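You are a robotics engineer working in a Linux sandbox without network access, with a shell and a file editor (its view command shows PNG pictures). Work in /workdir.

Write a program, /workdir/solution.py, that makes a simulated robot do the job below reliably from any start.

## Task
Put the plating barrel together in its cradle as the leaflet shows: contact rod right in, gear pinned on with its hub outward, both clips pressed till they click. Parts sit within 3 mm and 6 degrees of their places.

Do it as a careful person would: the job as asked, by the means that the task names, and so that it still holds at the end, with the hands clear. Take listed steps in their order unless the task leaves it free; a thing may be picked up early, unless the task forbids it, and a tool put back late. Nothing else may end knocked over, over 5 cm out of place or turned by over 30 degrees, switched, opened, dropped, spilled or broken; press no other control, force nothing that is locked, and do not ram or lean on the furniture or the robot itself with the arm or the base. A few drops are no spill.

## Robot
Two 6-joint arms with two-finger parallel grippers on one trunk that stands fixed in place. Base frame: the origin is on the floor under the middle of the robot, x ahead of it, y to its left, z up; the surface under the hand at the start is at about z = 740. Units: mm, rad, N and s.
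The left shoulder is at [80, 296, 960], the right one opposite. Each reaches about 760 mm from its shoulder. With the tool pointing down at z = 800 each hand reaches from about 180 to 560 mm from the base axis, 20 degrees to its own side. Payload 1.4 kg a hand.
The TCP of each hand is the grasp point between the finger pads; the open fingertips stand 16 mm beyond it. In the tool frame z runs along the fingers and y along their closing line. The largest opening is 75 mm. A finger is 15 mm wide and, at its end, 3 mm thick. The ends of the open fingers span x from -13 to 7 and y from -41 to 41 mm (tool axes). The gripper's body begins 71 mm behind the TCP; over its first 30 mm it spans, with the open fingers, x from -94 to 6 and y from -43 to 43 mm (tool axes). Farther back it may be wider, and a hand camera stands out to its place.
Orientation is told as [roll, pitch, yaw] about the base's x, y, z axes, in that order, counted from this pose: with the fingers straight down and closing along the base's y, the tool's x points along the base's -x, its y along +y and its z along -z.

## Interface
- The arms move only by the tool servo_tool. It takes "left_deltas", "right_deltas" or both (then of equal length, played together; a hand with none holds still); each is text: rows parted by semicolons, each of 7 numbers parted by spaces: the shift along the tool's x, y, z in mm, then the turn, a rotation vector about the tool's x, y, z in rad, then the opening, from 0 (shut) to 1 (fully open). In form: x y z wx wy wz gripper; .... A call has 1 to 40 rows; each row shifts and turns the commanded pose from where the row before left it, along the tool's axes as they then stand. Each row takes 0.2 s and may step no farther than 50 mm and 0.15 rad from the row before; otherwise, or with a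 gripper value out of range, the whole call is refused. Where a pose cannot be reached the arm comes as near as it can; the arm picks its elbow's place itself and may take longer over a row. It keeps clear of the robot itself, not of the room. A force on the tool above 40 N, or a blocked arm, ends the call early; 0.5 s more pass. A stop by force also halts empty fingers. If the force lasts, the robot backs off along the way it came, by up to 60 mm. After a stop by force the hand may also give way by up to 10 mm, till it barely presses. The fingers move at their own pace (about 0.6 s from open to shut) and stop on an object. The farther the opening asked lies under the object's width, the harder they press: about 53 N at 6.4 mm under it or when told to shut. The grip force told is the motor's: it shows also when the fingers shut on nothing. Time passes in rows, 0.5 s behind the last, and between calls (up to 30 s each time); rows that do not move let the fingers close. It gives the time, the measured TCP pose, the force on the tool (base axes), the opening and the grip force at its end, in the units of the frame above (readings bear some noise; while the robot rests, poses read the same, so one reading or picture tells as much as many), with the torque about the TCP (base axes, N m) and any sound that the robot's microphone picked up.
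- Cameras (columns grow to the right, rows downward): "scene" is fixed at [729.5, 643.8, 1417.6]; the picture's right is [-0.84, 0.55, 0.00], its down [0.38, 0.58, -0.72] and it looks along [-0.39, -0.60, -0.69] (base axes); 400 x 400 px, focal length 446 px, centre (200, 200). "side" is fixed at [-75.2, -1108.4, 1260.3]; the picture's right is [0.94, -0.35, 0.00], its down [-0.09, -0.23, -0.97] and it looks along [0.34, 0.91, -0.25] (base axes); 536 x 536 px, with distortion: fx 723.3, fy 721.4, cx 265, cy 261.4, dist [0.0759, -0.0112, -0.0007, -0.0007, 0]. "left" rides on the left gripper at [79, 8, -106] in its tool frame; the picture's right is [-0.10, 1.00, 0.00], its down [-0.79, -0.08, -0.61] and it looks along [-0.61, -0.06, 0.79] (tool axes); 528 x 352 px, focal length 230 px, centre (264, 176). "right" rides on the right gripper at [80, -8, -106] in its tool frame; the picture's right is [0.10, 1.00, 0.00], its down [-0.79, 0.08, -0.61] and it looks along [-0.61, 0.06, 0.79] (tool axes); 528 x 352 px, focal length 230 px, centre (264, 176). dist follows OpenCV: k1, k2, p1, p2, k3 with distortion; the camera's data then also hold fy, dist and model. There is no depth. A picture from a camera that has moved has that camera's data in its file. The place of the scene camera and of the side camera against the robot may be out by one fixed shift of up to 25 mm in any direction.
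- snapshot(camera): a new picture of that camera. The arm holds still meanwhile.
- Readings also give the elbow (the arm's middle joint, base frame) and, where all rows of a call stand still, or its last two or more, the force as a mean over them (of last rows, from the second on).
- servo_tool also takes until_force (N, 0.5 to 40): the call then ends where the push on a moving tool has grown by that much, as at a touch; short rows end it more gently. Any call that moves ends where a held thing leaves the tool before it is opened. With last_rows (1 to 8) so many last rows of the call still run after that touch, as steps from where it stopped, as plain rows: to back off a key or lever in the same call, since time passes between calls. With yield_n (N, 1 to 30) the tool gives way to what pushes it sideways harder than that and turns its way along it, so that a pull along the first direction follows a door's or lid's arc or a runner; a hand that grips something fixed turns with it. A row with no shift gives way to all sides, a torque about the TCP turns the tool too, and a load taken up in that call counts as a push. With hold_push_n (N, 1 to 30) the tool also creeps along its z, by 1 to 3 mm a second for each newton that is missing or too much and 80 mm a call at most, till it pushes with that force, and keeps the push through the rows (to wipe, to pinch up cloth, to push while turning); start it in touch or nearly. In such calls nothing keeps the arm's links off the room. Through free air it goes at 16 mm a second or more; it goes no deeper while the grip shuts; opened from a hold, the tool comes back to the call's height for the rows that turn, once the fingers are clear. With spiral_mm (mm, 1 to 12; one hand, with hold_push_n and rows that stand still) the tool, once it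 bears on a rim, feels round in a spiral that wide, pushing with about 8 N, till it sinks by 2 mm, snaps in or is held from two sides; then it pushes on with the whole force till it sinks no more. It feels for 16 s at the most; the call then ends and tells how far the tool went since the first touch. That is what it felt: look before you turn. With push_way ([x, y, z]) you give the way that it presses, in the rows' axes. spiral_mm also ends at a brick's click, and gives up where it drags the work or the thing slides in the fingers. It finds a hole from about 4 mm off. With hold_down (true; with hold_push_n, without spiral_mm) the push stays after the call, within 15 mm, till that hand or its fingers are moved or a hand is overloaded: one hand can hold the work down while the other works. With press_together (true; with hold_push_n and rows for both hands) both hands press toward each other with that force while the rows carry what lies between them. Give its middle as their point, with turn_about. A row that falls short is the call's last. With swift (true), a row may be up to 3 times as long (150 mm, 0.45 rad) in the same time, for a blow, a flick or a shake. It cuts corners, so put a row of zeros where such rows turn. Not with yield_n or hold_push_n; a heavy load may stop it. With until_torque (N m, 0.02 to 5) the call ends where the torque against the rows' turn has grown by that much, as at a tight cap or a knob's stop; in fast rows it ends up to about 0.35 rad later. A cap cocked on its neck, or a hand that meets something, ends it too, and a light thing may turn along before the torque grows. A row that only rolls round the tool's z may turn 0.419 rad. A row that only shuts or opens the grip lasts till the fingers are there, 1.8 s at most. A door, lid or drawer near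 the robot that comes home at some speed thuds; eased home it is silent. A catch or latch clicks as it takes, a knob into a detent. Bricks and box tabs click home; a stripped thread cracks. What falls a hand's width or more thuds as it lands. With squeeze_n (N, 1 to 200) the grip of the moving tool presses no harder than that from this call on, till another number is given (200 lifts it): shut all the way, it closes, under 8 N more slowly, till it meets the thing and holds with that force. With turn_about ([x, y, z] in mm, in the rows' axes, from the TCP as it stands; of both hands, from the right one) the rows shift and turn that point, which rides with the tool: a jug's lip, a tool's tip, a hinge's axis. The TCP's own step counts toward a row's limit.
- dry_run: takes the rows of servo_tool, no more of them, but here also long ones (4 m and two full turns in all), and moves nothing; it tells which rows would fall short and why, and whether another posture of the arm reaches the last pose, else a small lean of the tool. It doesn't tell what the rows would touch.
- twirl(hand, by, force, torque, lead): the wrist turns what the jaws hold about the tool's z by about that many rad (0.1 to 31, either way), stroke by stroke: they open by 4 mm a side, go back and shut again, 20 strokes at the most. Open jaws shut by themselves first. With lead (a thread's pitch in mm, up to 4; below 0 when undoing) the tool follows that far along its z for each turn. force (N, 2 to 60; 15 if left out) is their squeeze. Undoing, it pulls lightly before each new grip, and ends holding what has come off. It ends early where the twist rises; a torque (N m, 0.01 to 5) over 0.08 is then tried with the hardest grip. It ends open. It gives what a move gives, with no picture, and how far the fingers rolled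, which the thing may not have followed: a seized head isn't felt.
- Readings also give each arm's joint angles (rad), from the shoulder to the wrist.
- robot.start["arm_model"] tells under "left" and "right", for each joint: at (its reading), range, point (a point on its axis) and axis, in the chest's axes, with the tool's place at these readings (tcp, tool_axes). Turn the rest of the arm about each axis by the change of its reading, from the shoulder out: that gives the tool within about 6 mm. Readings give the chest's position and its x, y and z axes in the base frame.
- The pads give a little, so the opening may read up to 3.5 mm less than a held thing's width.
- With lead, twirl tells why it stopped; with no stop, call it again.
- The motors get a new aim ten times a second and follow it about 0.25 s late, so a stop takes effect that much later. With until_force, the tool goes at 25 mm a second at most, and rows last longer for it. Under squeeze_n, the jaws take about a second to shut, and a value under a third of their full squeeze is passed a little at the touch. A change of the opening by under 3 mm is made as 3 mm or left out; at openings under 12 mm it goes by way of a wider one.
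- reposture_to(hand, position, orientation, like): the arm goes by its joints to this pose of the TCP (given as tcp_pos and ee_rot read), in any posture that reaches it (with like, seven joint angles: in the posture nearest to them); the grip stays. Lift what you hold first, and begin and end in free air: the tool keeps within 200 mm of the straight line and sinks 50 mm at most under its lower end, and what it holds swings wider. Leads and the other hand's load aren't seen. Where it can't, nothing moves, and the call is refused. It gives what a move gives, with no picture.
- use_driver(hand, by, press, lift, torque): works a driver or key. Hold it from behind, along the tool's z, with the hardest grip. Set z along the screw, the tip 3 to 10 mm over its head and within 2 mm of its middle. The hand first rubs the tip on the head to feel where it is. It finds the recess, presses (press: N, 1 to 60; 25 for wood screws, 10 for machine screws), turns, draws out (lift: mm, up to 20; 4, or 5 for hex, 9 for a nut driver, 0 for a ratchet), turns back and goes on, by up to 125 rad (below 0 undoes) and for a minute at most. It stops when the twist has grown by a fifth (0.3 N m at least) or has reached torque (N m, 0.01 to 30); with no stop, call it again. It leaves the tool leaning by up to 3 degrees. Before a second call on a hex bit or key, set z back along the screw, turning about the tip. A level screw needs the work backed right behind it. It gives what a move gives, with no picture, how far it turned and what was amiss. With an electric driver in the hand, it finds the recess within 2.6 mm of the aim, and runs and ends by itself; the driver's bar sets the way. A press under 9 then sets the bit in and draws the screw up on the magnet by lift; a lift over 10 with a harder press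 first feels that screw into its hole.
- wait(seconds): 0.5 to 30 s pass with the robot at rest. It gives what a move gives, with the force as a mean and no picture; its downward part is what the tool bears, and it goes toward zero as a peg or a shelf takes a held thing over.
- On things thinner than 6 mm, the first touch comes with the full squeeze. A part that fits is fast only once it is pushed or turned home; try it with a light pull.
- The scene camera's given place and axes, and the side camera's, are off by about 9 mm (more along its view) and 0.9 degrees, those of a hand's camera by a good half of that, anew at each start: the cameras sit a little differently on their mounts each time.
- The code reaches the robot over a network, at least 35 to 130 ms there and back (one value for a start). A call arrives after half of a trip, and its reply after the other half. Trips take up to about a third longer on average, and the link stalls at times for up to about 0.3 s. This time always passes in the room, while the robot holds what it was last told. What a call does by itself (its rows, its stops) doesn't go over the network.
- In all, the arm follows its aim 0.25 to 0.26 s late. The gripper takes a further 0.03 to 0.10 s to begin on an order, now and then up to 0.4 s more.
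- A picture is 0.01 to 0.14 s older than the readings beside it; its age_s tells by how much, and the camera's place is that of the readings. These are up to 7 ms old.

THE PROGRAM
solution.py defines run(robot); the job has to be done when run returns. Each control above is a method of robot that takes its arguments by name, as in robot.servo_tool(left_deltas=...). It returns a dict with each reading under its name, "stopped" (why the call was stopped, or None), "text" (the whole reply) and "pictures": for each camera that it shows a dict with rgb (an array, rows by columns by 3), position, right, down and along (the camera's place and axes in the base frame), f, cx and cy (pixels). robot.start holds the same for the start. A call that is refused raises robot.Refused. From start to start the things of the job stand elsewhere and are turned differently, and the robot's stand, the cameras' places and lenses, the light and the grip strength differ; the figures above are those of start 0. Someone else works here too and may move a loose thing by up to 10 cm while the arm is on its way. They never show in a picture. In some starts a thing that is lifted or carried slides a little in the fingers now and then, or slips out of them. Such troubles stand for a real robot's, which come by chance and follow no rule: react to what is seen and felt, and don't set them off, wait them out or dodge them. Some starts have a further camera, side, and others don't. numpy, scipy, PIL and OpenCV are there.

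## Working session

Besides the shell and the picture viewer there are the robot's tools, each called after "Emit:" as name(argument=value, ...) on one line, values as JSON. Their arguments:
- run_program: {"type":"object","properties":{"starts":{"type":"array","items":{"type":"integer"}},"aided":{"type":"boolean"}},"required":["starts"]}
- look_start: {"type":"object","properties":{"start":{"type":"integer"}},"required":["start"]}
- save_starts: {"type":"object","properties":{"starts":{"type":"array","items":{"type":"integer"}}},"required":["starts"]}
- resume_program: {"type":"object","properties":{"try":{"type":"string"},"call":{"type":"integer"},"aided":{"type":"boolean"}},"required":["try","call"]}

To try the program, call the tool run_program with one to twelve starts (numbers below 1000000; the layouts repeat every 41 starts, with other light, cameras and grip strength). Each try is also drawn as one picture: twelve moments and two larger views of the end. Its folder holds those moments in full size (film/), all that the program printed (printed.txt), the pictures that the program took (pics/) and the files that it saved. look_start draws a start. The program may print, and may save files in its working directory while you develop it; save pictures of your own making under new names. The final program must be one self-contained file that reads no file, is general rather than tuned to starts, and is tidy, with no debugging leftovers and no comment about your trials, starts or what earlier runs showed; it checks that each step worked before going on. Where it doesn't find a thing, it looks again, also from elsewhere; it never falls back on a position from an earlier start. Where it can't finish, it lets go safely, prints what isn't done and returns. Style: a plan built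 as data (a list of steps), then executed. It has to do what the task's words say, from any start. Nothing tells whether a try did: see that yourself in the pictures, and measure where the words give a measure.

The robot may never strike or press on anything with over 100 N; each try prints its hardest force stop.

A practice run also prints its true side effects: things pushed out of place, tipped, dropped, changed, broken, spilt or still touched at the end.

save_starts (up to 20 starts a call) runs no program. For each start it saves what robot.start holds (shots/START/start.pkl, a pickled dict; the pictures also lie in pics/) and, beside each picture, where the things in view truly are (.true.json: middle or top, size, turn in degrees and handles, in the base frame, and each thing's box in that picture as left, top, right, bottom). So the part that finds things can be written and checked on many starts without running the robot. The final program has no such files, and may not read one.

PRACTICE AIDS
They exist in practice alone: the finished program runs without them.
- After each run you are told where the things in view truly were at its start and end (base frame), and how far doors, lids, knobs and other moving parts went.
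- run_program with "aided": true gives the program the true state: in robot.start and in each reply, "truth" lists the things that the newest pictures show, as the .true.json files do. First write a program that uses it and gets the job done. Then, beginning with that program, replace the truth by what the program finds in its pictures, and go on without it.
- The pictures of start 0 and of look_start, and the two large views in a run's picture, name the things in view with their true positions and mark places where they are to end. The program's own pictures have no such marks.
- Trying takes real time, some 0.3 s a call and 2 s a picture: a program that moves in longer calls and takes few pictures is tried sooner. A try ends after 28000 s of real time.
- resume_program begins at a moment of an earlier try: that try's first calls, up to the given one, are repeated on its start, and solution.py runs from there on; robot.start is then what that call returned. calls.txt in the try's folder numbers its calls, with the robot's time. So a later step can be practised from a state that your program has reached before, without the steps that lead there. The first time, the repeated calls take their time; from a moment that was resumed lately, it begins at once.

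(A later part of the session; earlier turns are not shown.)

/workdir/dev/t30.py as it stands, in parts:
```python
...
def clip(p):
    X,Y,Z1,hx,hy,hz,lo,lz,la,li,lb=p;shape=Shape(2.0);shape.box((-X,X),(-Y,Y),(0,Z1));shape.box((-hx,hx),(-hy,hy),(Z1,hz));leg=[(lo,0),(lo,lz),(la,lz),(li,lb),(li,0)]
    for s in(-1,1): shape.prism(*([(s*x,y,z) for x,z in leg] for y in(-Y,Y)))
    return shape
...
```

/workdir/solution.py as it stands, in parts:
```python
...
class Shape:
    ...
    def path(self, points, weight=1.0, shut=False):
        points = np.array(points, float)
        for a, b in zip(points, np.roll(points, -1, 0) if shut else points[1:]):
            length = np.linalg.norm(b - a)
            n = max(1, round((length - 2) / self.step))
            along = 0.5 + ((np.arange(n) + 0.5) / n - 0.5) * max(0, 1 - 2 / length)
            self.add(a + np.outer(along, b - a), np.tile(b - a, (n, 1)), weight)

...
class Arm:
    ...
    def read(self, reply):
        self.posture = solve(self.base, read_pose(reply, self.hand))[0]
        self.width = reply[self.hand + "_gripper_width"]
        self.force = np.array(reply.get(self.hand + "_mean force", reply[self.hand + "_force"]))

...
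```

Emit:
run_program(starts=[2461,2465,2469,2470,2472,2476,2479,2480,2485,2491,2496,2499], aided=false)

```text
start 2461: the program ran to its end; ended at 1029 s after 499 calls; force stops 0; side effects: none; picture: runs/038_start2461/film.png
truly, at the start (base frame, mm): baffle plate middle [375.0, 230.0, 785.0], turned -90.0 degrees; contact rod middle [595.0, 274.0, 755.0], turned 90.0 degrees; drive gear middle [367.0, -92.0, 749.0], turned 155.0 degrees; lock pin middle [577.0, -33.0, 746.0], turned -29.0 degrees; barrel door middle [355.0, 56.0, 753.0], turned 89.0 degrees; door clip middle [470.0, -70.0, 755.0], turned 131.0 degrees; door clip middle [547.0, -211.0, 755.0], turned -159.0 degrees
truly, at the end (base frame, mm): baffle plate middle [495.0, 99.0, 812.0], turned -98.0 degrees; contact rod middle [495.0, 144.0, 808.0], turned -178.0 degrees; lock pin middle [495.0, -12.0, 813.0], turned -178.0 degrees; barrel door middle [495.0, 99.0, 867.0], turned 90.0 degrees; door clip middle [495.0, 144.0, 867.0], turned 90.0 degrees; door clip middle [495.0, 54.0, 867.0], turned -89.0 degrees
gear onto the shaft, hub outward: the gear is not where it was
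The barrel is put together.

start 2465: the program ran to its end; ended at 953 s after 441 calls; force stops 0; side effects: none; picture: runs/038_start2465/film.png
truly, at the start (base frame, mm): baffle plate middle [275.0, 180.0, 785.0], turned -90.0 degrees; contact rod middle [495.0, 224.0, 755.0], turned 90.0 degrees; drive gear middle [292.0, -202.0, 749.0], turned -4.0 degrees; lock pin middle [587.0, -191.0, 746.0], turned -155.0 degrees; barrel door middle [504.0, -5.0, 753.0], turned -102.0 degrees; door clip middle [376.0, -138.0, 755.0], turned 28.0 degrees; door clip middle [443.0, -141.0, 755.0], turned 161.0 degrees; barrel drum middle [395.0, 37.0, 814.0], turned -90.0 degrees; barrel leaflet middle [671.0, 86.0, 873.0], turned -92.0 degrees
truly, at the end (base frame, mm): baffle plate middle [395.0, 51.0, 812.0], turned -96.0 degrees; contact rod middle [396.0, 95.0, 808.0], turned -5.0 degrees; drive gear middle [396.0, -43.0, 808.0], turned -180.0 degrees; lock pin middle [396.0, -60.0, 813.0], turned -179.0 degrees; barrel door middle [395.0, 51.0, 867.0], turned -90.0 degrees; door clip middle [396.0, 6.0, 867.0], turned 90.0 degrees; door clip middle [395.0, 96.0, 867.0], turned -90.0 degrees
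pin through the shaft: the fingers met something above the pin
The barrel is put together.

start 2469: the program ran to its end; ended at 899 s after 444 calls; force stops 0; side effects: none; picture: runs/038_start2469/film.png
truly, at the start (base frame, mm): baffle plate middle [425.0, 130.0, 785.0], turned -90.0 degrees; contact rod middle [645.0, 174.0, 755.0], turned 90.0 degrees; drive gear middle [527.0, -185.0, 749.0], turned -105.0 degrees; lock pin middle [671.0, -115.0, 746.0], turned -11.0 degrees; barrel door middle [415.0, -75.0, 753.0], turned 148.0 degrees; door clip middle [616.0, -182.0, 755.0], turned 16.0 degrees; door clip middle [504.0, -295.0, 755.0], turned 174.0 degrees; barrel drum middle [545.0, -13.0, 814.0], turned -90.0 degrees
truly, at the end (base frame, mm): baffle plate middle [544.0, 1.0, 812.0], turned 107.0 degrees; contact rod middle [544.0, 44.0, 808.0], turned -6.0 degrees; drive gear middle [544.0, -93.0, 808.0], turned 180.0 degrees; lock pin middle [544.0, -110.0, 813.0], turned 171.0 degrees; barrel door middle [544.0, 0.0, 867.0], turned 90.0 degrees; door clip middle [544.0, -44.0, 867.0], turned -90.0 degrees; door clip middle [544.0, 46.0, 867.0], turned 89.0 degrees
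The barrel is put together.

start 2470: the program ran to its end; ended at 989 s after 465 calls; force stops 0; side effects: none; picture: runs/038_start2470/film.png
truly, at the start (base frame, mm): baffle plate middle [425.0, 230.0, 785.0], turned -90.0 degrees; contact rod middle [645.0, 273.0, 755.0], turned 90.0 degrees; drive gear middle [416.0, -45.0, 749.0], turned -67.0 degrees; lock pin middle [639.0, 1.0, 746.0], turned -96.0 degrees; barrel door middle [427.0, 114.0, 753.0], turned -73.0 degrees; door clip middle [521.0, -64.0, 755.0], turned -110.0 degrees; door clip middle [554.0, -217.0, 755.0], turned -25.0 degrees; barrel drum middle [545.0, 87.0, 814.0], turned -90.0 degrees
truly, at the end (base frame, mm): contact rod middle [545.0, 145.0, 808.0], turned -180.0 degrees; drive gear middle [546.0, 7.0, 808.0], turned 155.0 degrees; lock pin middle [546.0, -10.0, 813.0], turned 78.0 degrees; barrel door middle [545.0, 102.0, 867.0], turned -90.0 degrees; door clip middle [545.0, 56.0, 867.0], turned -90.0 degrees; door clip middle [545.0, 146.0, 867.0], turned -90.0 degrees
The barrel is put together.

start 2472: the program ran to its end; ended at 807 s after 407 calls; force stops 0; side effects: none; picture: runs/038_start2472/film.png
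truly, at the start (base frame, mm): baffle plate middle [275.0, 130.0, 785.0], turned -90.0 degrees; contact rod middle [495.0, 174.0, 755.0], turned 90.0 degrees; drive gear middle [277.0, -283.0, 749.0], turned -117.0 degrees; lock pin middle [489.0, -85.0, 746.0], turned -129.0 degrees; barrel door middle [305.0, 235.0, 753.0], turned 180.0 degrees; door clip middle [285.0, -89.0, 755.0], turned 22.0 degrees; door clip middle [357.0, -179.0, 755.0], turned 67.0 degrees; barrel drum middle [395.0, -13.0, 814.0], turned -90.0 degrees; barrel leaflet middle [631.0, 62.0, 873.0], turned -90.0 degrees
truly, at the end (base frame, mm): baffle plate middle [395.0, 1.0, 812.0], turned -96.0 degrees; contact rod middle [395.0, 45.0, 808.0], turned -6.0 degrees; drive gear middle [395.0, -93.0, 808.0], turned -30.0 degrees; lock pin middle [395.0, -110.0, 813.0], turned -168.0 degrees; barrel door middle [395.0, 1.0, 867.0], turned -90.0 degrees; door clip middle [395.0, 46.0, 867.0], turned 91.0 degrees; door clip middle [395.0, -44.0, 867.0], turned 90.0 degrees
The barrel is put together.

start 2476: the program ran to its end; ended at 906 s after 433 calls; force stops 0; side effects: none; picture: runs/038_start2476/film.png
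truly, at the start (base frame, mm): baffle plate middle [275.0, 130.0, 785.0], turned -90.0 degrees; contact rod middle [495.0, 174.0, 755.0], turned 90.0 degrees; drive gear middle [257.0, -137.0, 749.0], turned -32.0 degrees; lock pin middle [521.0, -260.0, 746.0], turned -29.0 degrees; barrel door middle [263.0, 1.0, 753.0], turned -70.0 degrees; door clip middle [487.0, -95.0, 755.0], turned -58.0 degrees; door clip middle [340.0, -175.0, 755.0], turned -16.0 degrees; barrel drum middle [395.0, -13.0, 814.0], turned -90.0 degrees; barrel leaflet middle [671.0, 36.0, 873.0], turned -88.0 degrees
truly, at the end (base frame, mm): baffle plate middle [395.0, 0.0, 812.0], turned -96.0 degrees; contact rod middle [395.0, 44.0, 808.0], turned -175.0 degrees; drive gear middle [393.0, -96.0, 808.0], turned 179.0 degrees; lock pin middle [393.0, -112.0, 813.0], turned -178.0 degrees; barrel door middle [395.0, 0.0, 867.0], turned -91.0 degrees; door clip middle [396.0, 45.0, 867.0], turned -91.0 degrees; door clip middle [394.0, -45.0, 867.0], turned 89.0 degrees
The barrel is put together.

start 2479: the program ran to its end; ended at 848 s after 462 calls; force stops 0; side effects: none; picture: runs/038_start2479/film.png
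truly, at the start (base frame, mm): baffle plate middle [375.0, 130.0, 785.0], turned -90.0 degrees; contact rod middle [595.0, 174.0, 755.0], turned 90.0 degrees; drive gear middle [364.0, -42.0, 749.0], turned 96.0 degrees; lock pin middle [544.0, -177.0, 746.0], turned -167.0 degrees; barrel door middle [611.0, -57.0, 753.0], turned 77.0 degrees; door clip middle [416.0, -168.0, 755.0], turned 72.0 degrees; door clip middle [359.0, -226.0, 755.0], turned -174.0 degrees
truly, at the end (base frame, mm): baffle plate middle [496.0, 1.0, 812.0], turned -104.0 degrees; contact rod middle [496.0, 46.0, 808.0], turned -6.0 degrees; drive gear middle [496.0, -93.0, 808.0], turned 0.0 degrees; lock pin middle [496.0, -110.0, 813.0], turned -175.0 degrees; barrel door middle [496.0, 2.0, 867.0], turned 90.0 degrees; door clip middle [496.0, 46.0, 867.0], turned 89.0 degrees; door clip middle [496.0, -44.0, 867.0], turned 90.0 degrees
The barrel is put together.

start 2480: the program ran to its end; ended at 999 s after 464 calls; force stops 0; side effects: none; picture: runs/038_start2480/film.png
truly, at the start (base frame, mm): baffle plate middle [475.0, 180.0, 785.0], turned -90.0 degrees; contact rod middle [695.0, 223.0, 755.0], turned 90.0 degrees; drive gear middle [467.0, -78.0, 749.0], turned -78.0 degrees; lock pin middle [637.0, -65.0, 746.0], turned -69.0 degrees; barrel door middle [495.0, 64.0, 753.0], turned 96.0 degrees; door clip middle [569.0, -113.0, 755.0], turned -94.0 degrees; door clip middle [488.0, -214.0, 755.0], turned -178.0 degrees; barrel drum middle [595.0, 37.0, 814.0], turned -90.0 degrees
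truly, at the end (base frame, mm): baffle plate middle [595.0, 50.0, 812.0], turned -95.0 degrees; contact rod middle [595.0, 94.0, 808.0], turned -174.0 degrees; drive gear middle [596.0, -44.0, 808.0], turned 180.0 degrees; lock pin middle [595.0, -61.0, 813.0], turned 65.0 degrees; barrel door middle [596.0, 50.0, 867.0], turned 90.0 degrees; door clip middle [596.0, 95.0, 867.0], turned 90.0 degrees; door clip middle [596.0, 5.0, 867.0], turned 89.0 degrees
The barrel is put together.

start 2485: the program ran to its end; ended at 897 s after 475 calls; force stops 0; side effects: none; picture: runs/038_start2485/film.png
truly, at the start (base frame, mm): baffle plate middle [425.0, 130.0, 785.0], turned -90.0 degrees; contact rod middle [645.0, 174.0, 755.0], turned 90.0 degrees; drive gear middle [431.0, -176.0, 749.0], turned 58.0 degrees; lock pin middle [634.0, -87.0, 746.0], turned 177.0 degrees; barrel door middle [415.0, 3.0, 753.0], turned -72.0 degrees; door clip middle [535.0, -217.0, 755.0], turned -148.0 degrees; door clip middle [519.0, -288.0, 755.0], turned 140.0 degrees
truly, at the end (base frame, mm): baffle plate middle [546.0, 1.0, 812.0], turned -114.0 degrees; contact rod middle [545.0, 45.0, 808.0], turned -1.0 degrees; drive gear middle [545.0, -93.0, 808.0], turned 132.0 degrees; lock pin middle [546.0, -110.0, 813.0], turned 174.0 degrees; barrel door middle [545.0, 1.0, 867.0], turned -90.0 degrees; door clip middle [546.0, -44.0, 867.0], turned -91.0 degrees; door clip middle [546.0, 46.0, 867.0], turned 89.0 degrees
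baffle into its slot: the fingers met something above the baffle
The barrel is put together.

start 2491: the program ran to its end; ended at 869 s after 410 calls; force stops 0; side effects: none; picture: runs/038_start2491/film.png
truly, at the start (base frame, mm): baffle plate middle [325.0, 80.0, 785.0], turned -90.0 degrees; contact rod middle [545.0, 123.0, 755.0], turned 90.0 degrees; drive gear middle [372.0, -212.0, 749.0], turned -173.0 degrees; lock pin middle [573.0, -177.0, 746.0], turned -104.0 degrees; barrel door middle [296.0, -36.0, 753.0], turned 66.0 degrees; door clip middle [521.0, -267.0, 755.0], turned 53.0 degrees; door clip middle [410.0, -311.0, 755.0], turned 123.0 degrees; barrel drum middle [445.0, -63.0, 814.0], turned -90.0 degrees
truly, at the end (base frame, mm): baffle plate middle [444.0, -49.0, 812.0], turned -145.0 degrees; contact rod middle [445.0, -5.0, 808.0], turned -173.0 degrees; drive gear middle [444.0, -143.0, 808.0], turned 0.0 degrees; lock pin middle [444.0, -160.0, 813.0], turned -175.0 degrees; barrel door middle [444.0, -49.0, 867.0], turned 90.0 degrees; door clip middle [445.0, -4.0, 867.0], turned 89.0 degrees; door clip middle [444.0, -94.0, 867.0], turned -90.0 degrees
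The barrel is put together.

start 2496: the program ran to its end; ended at 881 s after 459 calls; force stops 0; side effects: none; picture: runs/038_start2496/film.png
truly, at the start (base frame, mm): baffle plate middle [425.0, 230.0, 785.0], turned -90.0 degrees; contact rod middle [645.0, 273.0, 755.0], turned 90.0 degrees; drive gear middle [439.0, 2.0, 749.0], turned -58.0 degrees; lock pin middle [591.0, -172.0, 746.0], turned 2.0 degrees; barrel door middle [538.0, -256.0, 753.0], turned -11.0 degrees; door clip middle [546.0, -66.0, 755.0], turned 155.0 degrees; door clip middle [408.0, -98.0, 755.0], turned 169.0 degrees
truly, at the end (base frame, mm): baffle plate middle [545.0, 101.0, 812.0], turned -92.0 degrees; contact rod middle [545.0, 145.0, 808.0], turned -6.0 degrees; drive gear middle [545.0, 7.0, 808.0], turned 143.0 degrees; lock pin middle [545.0, -10.0, 813.0], turned -166.0 degrees; barrel door middle [544.0, 101.0, 867.0], turned -90.0 degrees; door clip middle [545.0, 56.0, 867.0], turned 90.0 degrees; door clip middle [545.0, 146.0, 867.0], turned -90.0 degrees
The barrel is put together.

start 2499: the program ran to its end; ended at 768 s after 368 calls; force stops 0; side effects: none; picture: runs/038_start2499/film.png
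truly, at the start (base frame, mm): baffle plate middle [325.0, 180.0, 785.0], turned -90.0 degrees; contact rod middle [545.0, 224.0, 755.0], turned 90.0 degrees; drive gear middle [321.0, -55.0, 749.0], turned -20.0 degrees; lock pin middle [478.0, -230.0, 746.0], turned -163.0 degrees; barrel door middle [441.0, 248.0, 753.0], turned -137.0 degrees; door clip middle [542.0, -94.0, 755.0], turned 97.0 degrees; door clip middle [562.0, -214.0, 755.0], turned 111.0 degrees; barrel drum middle [445.0, 37.0, 814.0], turned -90.0 degrees
truly, at the end (base frame, mm): baffle plate middle [445.0, 51.0, 812.0], turned -106.0 degrees; contact rod middle [445.0, 95.0, 808.0], turned -6.0 degrees; drive gear middle [445.0, -44.0, 808.0], turned 179.0 degrees; lock pin middle [445.0, -61.0, 813.0], turned 178.0 degrees; barrel door middle [445.0, 50.0, 867.0], turned 90.0 degrees; door clip middle [445.0, 95.0, 867.0], turned 90.0 degrees; door clip middle [445.0, 5.0, 867.0], turned -91.0 degrees
The barrel is put together.
```

```bash
cd /workdir; cp solution.py dev/solution_038.py; cp -r src dev/src_038; python - <<'EOF'
import glob,os,cv2,numpy as np
rows=[]
def score(im):
    b,g,r=[im[...,k].astype(float) for k in range(3)]
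    return ((b>r*1.5)&(b>g*1.1)&(b>50))
for s in (2461,2470,2491,2485):
    F=sorted(glob.glob(f'runs/038_start{s}/pics/*.png'));F=[f for f in F if 'left' in f or 'right' in f]
    pick=F[-2:]
    n=len(F);cand=F[int(n*.3):int(n*.8)]
    pick=[F[int(n*.27)],F[int(n*.3)]]+pick
    ims=[]
    for f in pick:
        im=cv2.resize(cv2.imread(f),(400,267),interpolation=cv2.INTER_AREA);cv2.putText(im,f'{s} '+os.path.basename(f)[:-4],(4,14),0,.5,(0,255,255),1);ims.append(im)
    rows.append(np.hstack(ims))
cv2.imwrite('v/m.png',np.vstack(rows))
EOF
```

```text
(no output)
```

View /workdir/v/m.png

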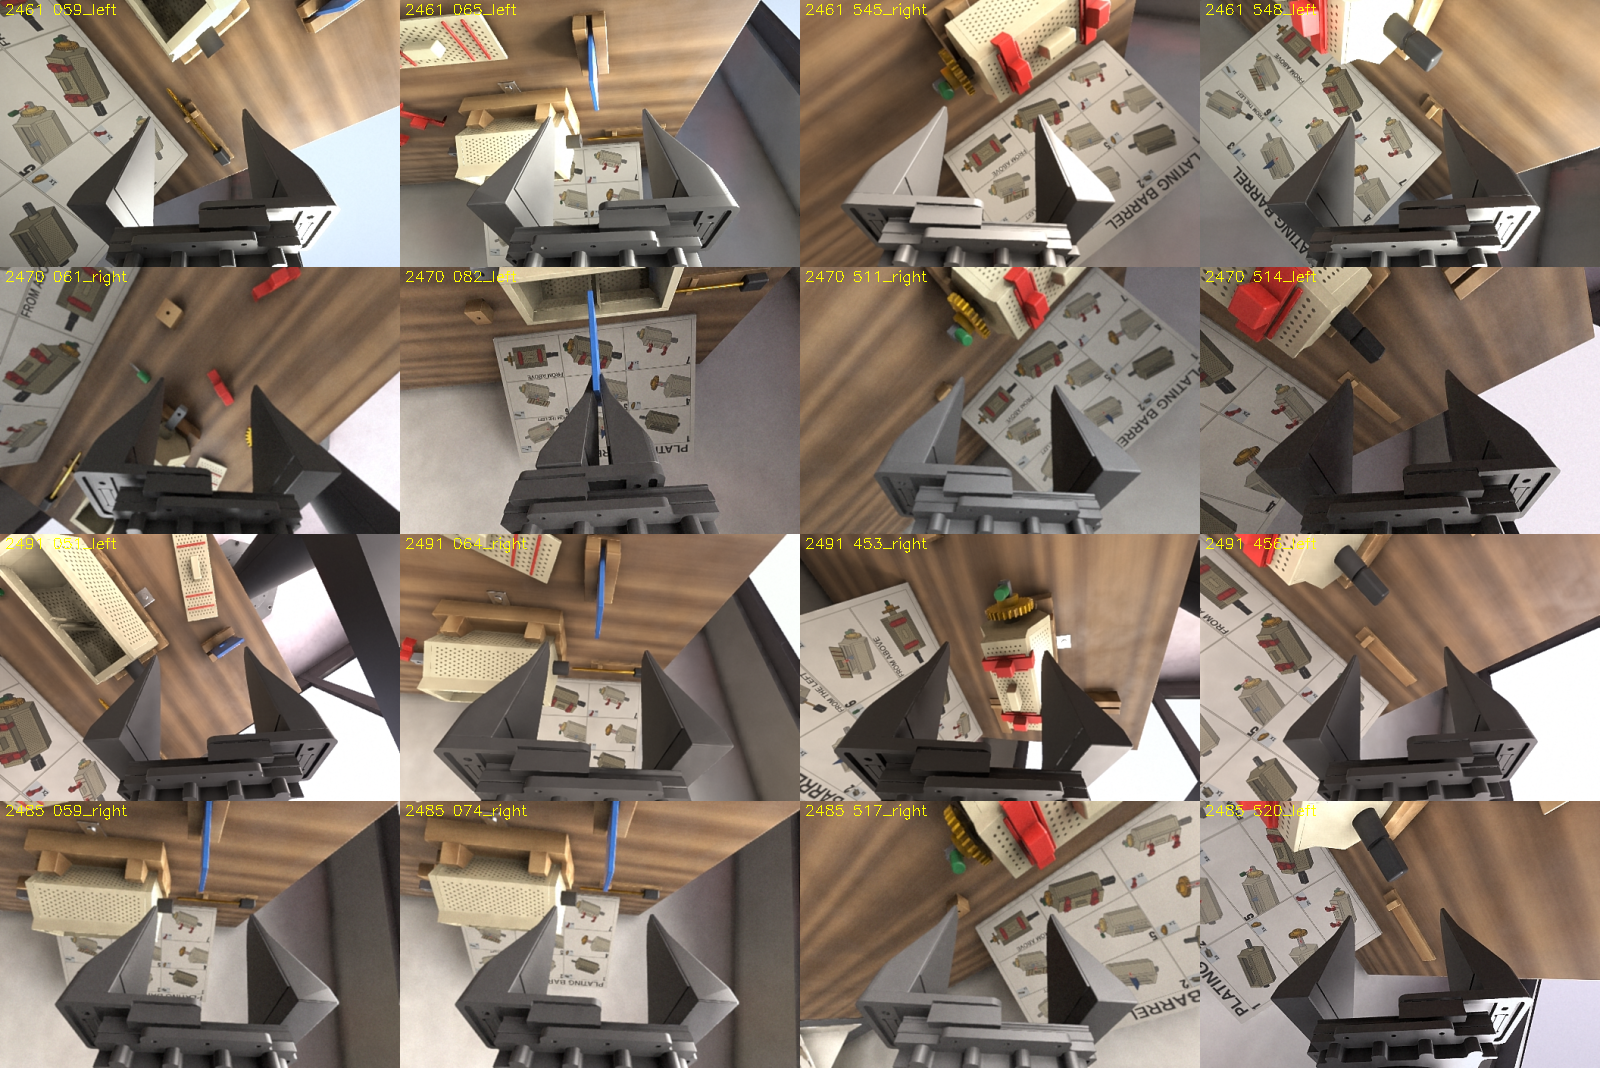

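```bash
cd /workdir; python - <<'EOF'
import glob,os,cv2,numpy as np
rows=[]
for s in (2470,2491,2485):
    F=[f for f in sorted(glob.glob(f'runs/038_start{s}/pics/*.png')) if 105<=int(os.path.basename(f)[:3])<=175]
    ims=[]
    for f in F[:4]:
        im=cv2.imread(f);im=np.clip((im/255.)**0.7*255,0,255).astype(np.uint8)
        im=cv2.resize(im,(400,267),interpolation=cv2.INTER_AREA);cv2.putText(im,f'{s} '+os.path.basename(f)[:-4],(4,14),0,.5,(0,255,255),1);ims.append(im)
    rows.append(np.hstack(ims))
cv2.imwrite('v/m.png',np.vstack(rows))
EOF
```

```text
(no output)
```

View /workdir/v/m.png

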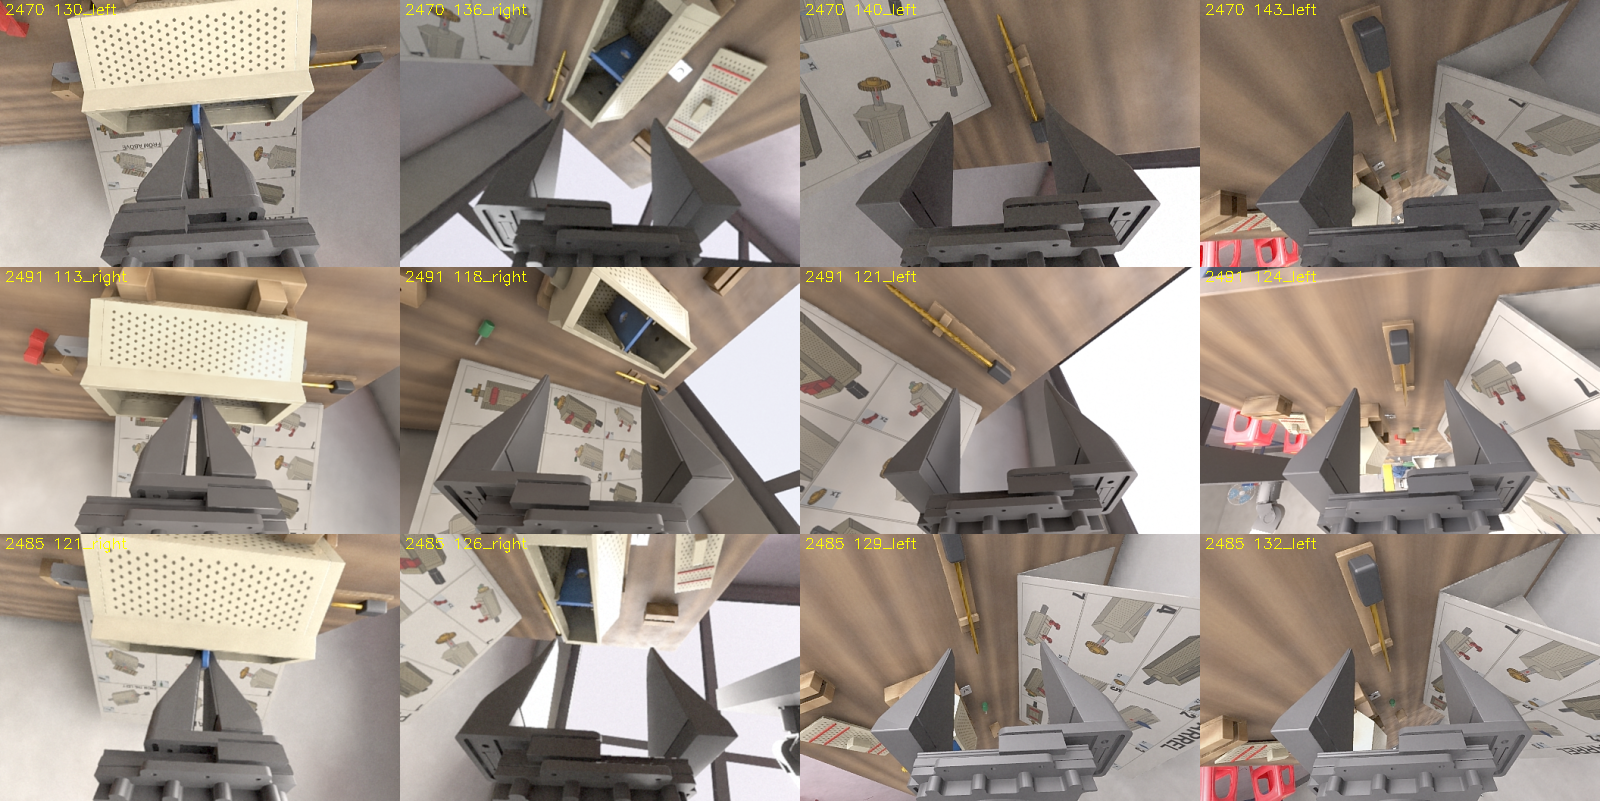

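```bash
cd /workdir; grep -nEi "open\(|pickle|truth|debug|trial|TODO|start [0-9]|imwrite|runs/|import (os|sys|time)" solution.py; grep -n "print(" solution.py; python - <<'EOF'
import ast,re,collections
src=open('solution.py').read();t=ast.parse(src)
names=collections.Counter(re.findall(r'[A-Za-z_]\w*',src))
defs=[n.name for n in ast.walk(t) if isinstance(n,(ast.FunctionDef,ast.ClassDef))]+[x.id for n in t.body if isinstance(n,ast.Assign) for tg in n.targets for x in ast.walk(tg) if isinstance(x,ast.Name)]
print('unused:',[d for d in defs if names[d]<2],'lines',src.count('\n'))
EOF
cmp solution.py dev/solution_038.py
```

```text
2001:                print(trouble)
2354:                print(f"{name}: {trouble}")
2373:                print(f"{step.name}: {trouble}")
2404:        print(trouble)
2407:    print("Not done: " + "; ".join(undone) if undone else "The barrel is put together.")
unused: [] lines 2407
```

Emit:
run_program(starts=[2872,2874,2876,2878,2881,2885,2888,2892,2896,2900,2905,2907], aided=false)

```text
start 2872: the program ran to its end; ended at 843 s after 407 calls; force stops 0; side effects: none; picture: runs/039_start2872/film.png
truly, at the start (base frame, mm): baffle plate middle [325.0, 130.0, 785.0], turned -90.0 degrees; contact rod middle [545.0, 174.0, 755.0], turned 90.0 degrees; drive gear middle [295.0, -168.0, 749.0], turned 33.0 degrees; lock pin middle [381.0, -192.0, 746.0], turned 85.0 degrees; barrel door middle [294.0, -33.0, 753.0], turned 99.0 degrees; door clip middle [447.0, -178.0, 755.0], turned -149.0 degrees; door clip middle [450.0, -304.0, 755.0], turned -67.0 degrees; barrel drum middle [445.0, -13.0, 814.0], turned -90.0 degrees
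truly, at the end (base frame, mm): baffle plate middle [444.0, 1.0, 812.0], turned -92.0 degrees; contact rod middle [445.0, 45.0, 808.0], turned -173.0 degrees; drive gear middle [444.0, -93.0, 808.0], turned 180.0 degrees; lock pin middle [443.0, -111.0, 813.0], turned -168.0 degrees; barrel door middle [444.0, 1.0, 867.0], turned 90.0 degrees; door clip middle [444.0, -44.0, 867.0], turned -90.0 degrees; door clip middle [444.0, 46.0, 867.0], turned 90.0 degrees
The barrel is put together.

start 2874: the program ran to its end; ended at 886 s after 420 calls; force stops 0; side effects: none; picture: runs/039_start2874/film.png
truly, at the start (base frame, mm): baffle plate middle [325.0, 80.0, 785.0], turned -90.0 degrees; contact rod middle [545.0, 123.0, 755.0], turned 90.0 degrees; drive gear middle [371.0, -249.0, 749.0], turned -5.0 degrees; lock pin middle [637.0, -315.0, 746.0], turned -154.0 degrees; barrel door middle [314.0, -46.0, 753.0], turned -88.0 degrees; door clip middle [463.0, -273.0, 755.0], turned 180.0 degrees; door clip middle [345.0, -345.0, 755.0], turned 177.0 degrees; barrel drum middle [445.0, -63.0, 814.0], turned -90.0 degrees
truly, at the end (base frame, mm): baffle plate middle [445.0, -49.0, 812.0], turned -96.0 degrees; contact rod middle [445.0, -5.0, 808.0], turned -172.0 degrees; drive gear middle [445.0, -143.0, 808.0], turned 155.0 degrees; lock pin middle [444.0, -160.0, 813.0], turned -42.0 degrees; barrel door middle [444.0, -48.0, 867.0], turned -90.0 degrees; door clip middle [445.0, -94.0, 867.0], turned -90.0 degrees; door clip middle [445.0, -4.0, 867.0], turned -90.0 degrees
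pin through the shaft: the fingers missed the pin
pin through the shaft: the fingers missed the pin
The barrel is put together.

start 2876: the program ran to its end; ended at 976 s after 437 calls; force stops 0; side effects: none; picture: runs/039_start2876/film.png
truly, at the start (base frame, mm): baffle plate middle [275.0, 230.0, 785.0], turned -90.0 degrees; contact rod middle [495.0, 273.0, 755.0], turned 90.0 degrees; drive gear middle [239.0, -96.0, 749.0], turned -86.0 degrees; lock pin middle [500.0, 77.0, 746.0], turned 26.0 degrees; barrel door middle [258.0, 83.0, 753.0], turned 110.0 degrees; door clip middle [360.0, -70.0, 755.0], turned -22.0 degrees; door clip middle [297.0, -92.0, 755.0], turned -178.0 degrees; barrel drum middle [395.0, 87.0, 814.0], turned -90.0 degrees; barrel leaflet middle [671.0, 23.0, 873.0], turned -88.0 degrees
truly, at the end (base frame, mm): baffle plate middle [395.0, 99.0, 812.0], turned -93.0 degrees; contact rod middle [395.0, 143.0, 808.0], turned -174.0 degrees; drive gear middle [395.0, 4.0, 808.0], turned 153.0 degrees; lock pin middle [394.0, -12.0, 813.0], turned 128.0 degrees; barrel door middle [395.0, 100.0, 867.0], turned 90.0 degrees; door clip middle [395.0, 54.0, 867.0], turned -90.0 degrees; door clip middle [395.0, 144.0, 867.0], turned 89.0 degrees
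The barrel is put together.

start 2878: the program ran to its end; ended at 809 s after 411 calls; force stops 0; side effects: none; picture: runs/039_start2878/film.png
truly, at the start (base frame, mm): baffle plate middle [325.0, 180.0, 785.0], turned -90.0 degrees; contact rod middle [545.0, 223.0, 755.0], turned 90.0 degrees; drive gear middle [333.0, -32.0, 749.0], turned -11.0 degrees; lock pin middle [520.0, -61.0, 746.0], turned -168.0 degrees; barrel door middle [441.0, 247.0, 753.0], turned -52.0 degrees; door clip middle [291.0, -123.0, 755.0], turned 12.0 degrees; door clip middle [426.0, -236.0, 755.0], turned -84.0 degrees; barrel drum middle [445.0, 37.0, 814.0], turned -90.0 degrees
truly, at the end (base frame, mm): baffle plate middle [445.0, 51.0, 812.0], turned -91.0 degrees; contact rod middle [445.0, 95.0, 808.0], turned -173.0 degrees; drive gear middle [444.0, -43.0, 808.0], turned 180.0 degrees; lock pin middle [444.0, -60.0, 813.0], turned -150.0 degrees; barrel door middle [444.0, 52.0, 867.0], turned -90.0 degrees; door clip middle [445.0, 96.0, 867.0], turned 90.0 degrees; door clip middle [444.0, 6.0, 867.0], turned -91.0 degrees
The barrel is put together.

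start 2881: the program ran to its end; ended at 1010 s after 537 calls; force stops 0; side effects: none; picture: runs/039_start2881/film.png
truly, at the start (base frame, mm): baffle plate middle [325.0, 130.0, 785.0], turned -90.0 degrees; contact rod middle [545.0, 174.0, 755.0], turned 90.0 degrees; drive gear middle [318.0, -134.0, 749.0], turned -138.0 degrees; lock pin middle [531.0, -123.0, 746.0], turned 87.0 degrees; barrel door middle [318.0, 41.0, 753.0], turned -164.0 degrees; door clip middle [385.0, -227.0, 755.0], turned -154.0 degrees; door clip middle [505.0, -244.0, 755.0], turned -102.0 degrees; barrel drum middle [445.0, -13.0, 814.0], turned -90.0 degrees
truly, at the end (base frame, mm): baffle plate middle [444.0, 1.0, 812.0], turned -93.0 degrees; contact rod middle [445.0, 45.0, 808.0], turned -6.0 degrees; drive gear middle [444.0, -93.0, 808.0], turned -180.0 degrees; lock pin middle [444.0, -110.0, 813.0], turned 1.0 degrees; barrel door middle [444.0, 2.0, 867.0], turned -90.0 degrees; door clip middle [444.0, 46.0, 867.0], turned -90.0 degrees; door clip middle [444.0, -44.0, 867.0], turned -90.0 degrees
pin through the shaft: the pin slipped out of the fingers
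door onto the collar: the door slipped out of the fingers
The barrel is put together.

start 2885: the program ran to its end; ended at 880 s after 421 calls; force stops 0; side effects: none; picture: runs/039_start2885/film.png
truly, at the start (base frame, mm): baffle plate middle [375.0, 180.0, 785.0], turned -90.0 degrees; contact rod middle [595.0, 224.0, 755.0], turned 90.0 degrees; drive gear middle [385.0, -81.0, 749.0], turned 114.0 degrees; lock pin middle [650.0, -227.0, 746.0], turned -109.0 degrees; barrel door middle [491.0, 239.0, 753.0], turned 111.0 degrees; door clip middle [505.0, -185.0, 755.0], turned -63.0 degrees; door clip middle [504.0, -236.0, 755.0], turned -107.0 degrees
truly, at the end (base frame, mm): baffle plate middle [496.0, 51.0, 812.0], turned -93.0 degrees; contact rod middle [495.0, 95.0, 808.0], turned -1.0 degrees; drive gear middle [496.0, -43.0, 808.0], turned 68.0 degrees; lock pin middle [497.0, -61.0, 813.0], turned 177.0 degrees; barrel door middle [496.0, 51.0, 867.0], turned 90.0 degrees; door clip middle [496.0, 96.0, 867.0], turned 90.0 degrees; door clip middle [496.0, 6.0, 867.0], turned -90.0 degrees
The barrel is put together.

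start 2888: the program ran to its end; ended at 821 s after 375 calls; force stops 0; side effects: none; picture: runs/039_start2888/film.png
truly, at the start (base frame, mm): baffle plate middle [275.0, 130.0, 785.0], turned -90.0 degrees; contact rod middle [495.0, 174.0, 755.0], turned 90.0 degrees; drive gear middle [307.0, -234.0, 749.0], turned -156.0 degrees; lock pin middle [484.0, -320.0, 746.0], turned -109.0 degrees; barrel door middle [258.0, 11.0, 753.0], turned -122.0 degrees; door clip middle [343.0, -160.0, 755.0], turned -121.0 degrees; door clip middle [398.0, -279.0, 755.0], turned -21.0 degrees; barrel drum middle [395.0, -13.0, 814.0], turned -90.0 degrees
truly, at the end (base frame, mm): baffle plate middle [396.0, 0.0, 812.0], turned -90.0 degrees; contact rod middle [396.0, 45.0, 808.0], turned -173.0 degrees; drive gear middle [396.0, -94.0, 808.0], turned 180.0 degrees; lock pin middle [395.0, -111.0, 813.0], turned -180.0 degrees; barrel door middle [395.0, 1.0, 867.0], turned -90.0 degrees; door clip middle [396.0, -44.0, 867.0], turned -90.0 degrees; door clip middle [396.0, 46.0, 867.0], turned 89.0 degrees
The barrel is put together.

start 2892: the program ran to its end; ended at 987 s after 431 calls; force stops 0; side effects: none; picture: runs/039_start2892/film.png
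truly, at the start (base frame, mm): baffle plate middle [325.0, 280.0, 785.0], turned -90.0 degrees; contact rod middle [545.0, 323.0, 755.0], turned 90.0 degrees; drive gear middle [347.0, -99.0, 749.0], turned 67.0 degrees; lock pin middle [547.0, 64.0, 746.0], turned -126.0 degrees; barrel door middle [330.0, 153.0, 753.0], turned -111.0 degrees; door clip middle [408.0, -17.0, 755.0], turned 48.0 degrees; door clip middle [481.0, -40.0, 755.0], turned -86.0 degrees; barrel drum middle [445.0, 137.0, 814.0], turned -90.0 degrees
truly, at the end (base frame, mm): baffle plate middle [445.0, 151.0, 812.0], turned -94.0 degrees; contact rod middle [446.0, 195.0, 808.0], turned -173.0 degrees; drive gear middle [446.0, 57.0, 808.0], turned 139.0 degrees; lock pin middle [446.0, 39.0, 813.0], turned 156.0 degrees; barrel door middle [445.0, 151.0, 867.0], turned 90.0 degrees; door clip middle [445.0, 196.0, 867.0], turned -90.0 degrees; door clip middle [446.0, 106.0, 867.0], turned -90.0 degrees
The barrel is put together.

start 2896: the program ran to its end; ended at 919 s after 462 calls; force stops 0; side effects: none; picture: runs/039_start2896/film.png
truly, at the start (base frame, mm): baffle plate middle [375.0, 180.0, 785.0], turned -90.0 degrees; contact rod middle [595.0, 223.0, 755.0], turned 90.0 degrees; drive gear middle [391.0, -86.0, 749.0], turned -134.0 degrees; lock pin middle [586.0, -62.0, 746.0], turned 135.0 degrees; barrel door middle [421.0, 258.0, 753.0], turned 179.0 degrees; door clip middle [526.0, -168.0, 755.0], turned -36.0 degrees; door clip middle [422.0, -248.0, 755.0], turned -177.0 degrees; barrel drum middle [495.0, 37.0, 814.0], turned -90.0 degrees
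truly, at the end (base frame, mm): baffle plate middle [494.0, 50.0, 812.0], turned -94.0 degrees; contact rod middle [494.0, 94.0, 808.0], turned -3.0 degrees; drive gear middle [494.0, -44.0, 808.0], turned -39.0 degrees; lock pin middle [493.0, -61.0, 813.0], turned -152.0 degrees; barrel door middle [494.0, 50.0, 867.0], turned 90.0 degrees; door clip middle [494.0, 5.0, 867.0], turned -92.0 degrees; door clip middle [494.0, 95.0, 867.0], turned -90.0 degrees
gear onto the shaft, hub outward: the gear is not where it was
The barrel is put together.

start 2900: the program ran to its end; ended at 862 s after 392 calls; force stops 0; side effects: none; picture: runs/039_start2900/film.png
truly, at the start (base frame, mm): baffle plate middle [275.0, 280.0, 785.0], turned -90.0 degrees; contact rod middle [495.0, 323.0, 755.0], turned 90.0 degrees; drive gear middle [268.0, -134.0, 749.0], turned -56.0 degrees; lock pin middle [412.0, -57.0, 746.0], turned -12.0 degrees; barrel door middle [257.0, 162.0, 753.0], turned 75.0 degrees; door clip middle [346.0, -37.0, 755.0], turned -99.0 degrees; door clip middle [431.0, -139.0, 755.0], turned -24.0 degrees; barrel drum middle [395.0, 137.0, 814.0], turned -90.0 degrees; barrel leaflet middle [670.0, 95.0, 873.0], turned -90.0 degrees
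truly, at the end (base frame, mm): baffle plate middle [396.0, 149.0, 812.0], turned 99.0 degrees; contact rod middle [396.0, 194.0, 808.0], turned -175.0 degrees; drive gear middle [395.0, 54.0, 808.0], turned -72.0 degrees; lock pin middle [395.0, 37.0, 813.0], turned -151.0 degrees; barrel door middle [396.0, 149.0, 867.0], turned 90.0 degrees; door clip middle [396.0, 104.0, 867.0], turned -90.0 degrees; door clip middle [396.0, 194.0, 867.0], turned -90.0 degrees
The barrel is put together.

start 2905: the program ran to its end; ended at 971 s after 449 calls; force stops 0; side effects: none; picture: runs/039_start2905/film.png
truly, at the start (base frame, mm): baffle plate middle [325.0, 130.0, 785.0], turned -90.0 degrees; contact rod middle [545.0, 173.0, 755.0], turned 90.0 degrees; drive gear middle [307.0, -205.0, 749.0], turned 152.0 degrees; lock pin middle [543.0, -46.0, 746.0], turned 122.0 degrees; barrel door middle [293.0, 27.0, 753.0], turned -85.0 degrees; door clip middle [404.0, -195.0, 755.0], turned -139.0 degrees; door clip middle [486.0, -256.0, 755.0], turned -94.0 degrees; barrel drum middle [445.0, -13.0, 814.0], turned -90.0 degrees
truly, at the end (base frame, mm): baffle plate middle [445.0, -1.0, 812.0], turned -50.0 degrees; contact rod middle [445.0, 43.0, 808.0], turned -6.0 degrees; drive gear middle [444.0, -95.0, 808.0], turned -1.0 degrees; lock pin middle [443.0, -113.0, 813.0], turned 137.0 degrees; barrel door middle [445.0, -1.0, 867.0], turned -90.0 degrees; door clip middle [445.0, -46.0, 867.0], turned -91.0 degrees; door clip middle [446.0, 44.0, 867.0], turned -91.0 degrees
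door onto the collar: the door cannot be put in as it sits in the fingers
The barrel is put together.

start 2907: the program ran to its end; ended at 794 s after 413 calls; force stops 0; side effects: none; picture: runs/039_start2907/film.png
truly, at the start (base frame, mm): baffle plate middle [425.0, 130.0, 785.0], turned -90.0 degrees; contact rod middle [645.0, 174.0, 755.0], turned 90.0 degrees; drive gear middle [441.0, -243.0, 749.0], turned -40.0 degrees; lock pin middle [533.0, -188.0, 746.0], turned 86.0 degrees; barrel door middle [430.0, -32.0, 753.0], turned 100.0 degrees; door clip middle [416.0, -158.0, 755.0], turned -127.0 degrees; door clip middle [552.0, -269.0, 755.0], turned 76.0 degrees; barrel drum middle [545.0, -13.0, 814.0], turned -90.0 degrees
truly, at the end (base frame, mm): baffle plate middle [545.0, 0.0, 812.0], turned -92.0 degrees; contact rod middle [544.0, 44.0, 808.0], turned -177.0 degrees; drive gear middle [545.0, -95.0, 808.0], turned 147.0 degrees; lock pin middle [546.0, -111.0, 813.0], turned -175.0 degrees; barrel door middle [545.0, 0.0, 867.0], turned 90.0 degrees; door clip middle [545.0, -45.0, 867.0], turned -89.0 degrees; door clip middle [544.0, 45.0, 867.0], turned 90.0 degrees
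The barrel is put together.
```

```bash
cd /workdir; cmp solution.py dev/solution_038.py && echo same; python - <<'EOF'
import glob,os,cv2,numpy as np
ims=[]
for d in sorted(glob.glob('runs/03[89]_*')):
    F=[f for f in sorted(glob.glob(d+'/pics/*.png')) if 'left' in f or 'right' in f]
    best=None
    for f in F[::-1][:6]:
        im=cv2.imread(f);b,g,r=[im[...,k].astype(float)+8 for k in range(3)]
        m=((g>1.35*r)&(g>1.1*b)).astype(np.uint8);n,l,st,c=cv2.connectedComponentsWithStats(m)
        if n>1 and st[1:,4].max()>60:
            best=(im,c[1+st[1:,4].argmax()]);break
    im,(x,y)=best;x0=int(np.clip(x-70,0,388));y0=int(np.clip(y-80,0,212))
    c=np.clip((im[y0:y0+140,x0:x0+140]/255.)**0.75*255,0,255).astype(np.uint8)
    c=cv2.resize(c,(260,260),interpolation=cv2.INTER_CUBIC);cv2.putText(c,d[-4:],(4,16),0,.6,(0,255,255),2);ims.append(c)
cv2.imwrite('v/m.png',np.vstack([np.hstack(ims[i:i+6]) for i in range(0,24,6)]))
EOF
```

```text
same
```

View /workdir/v/m.png

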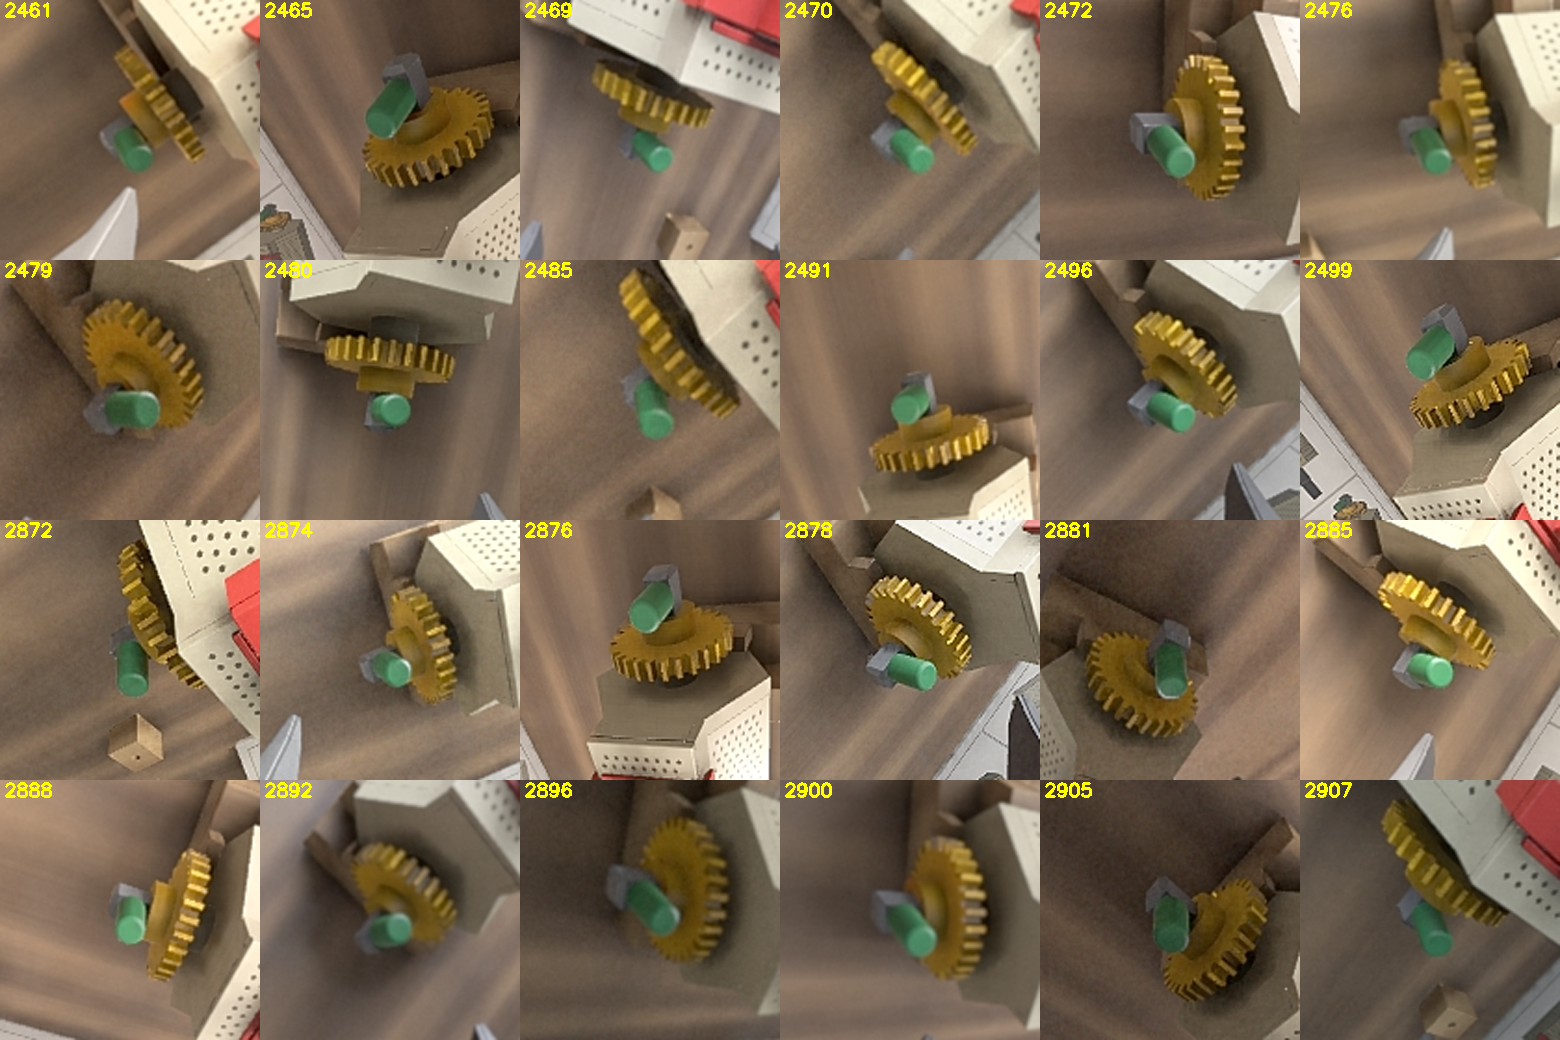

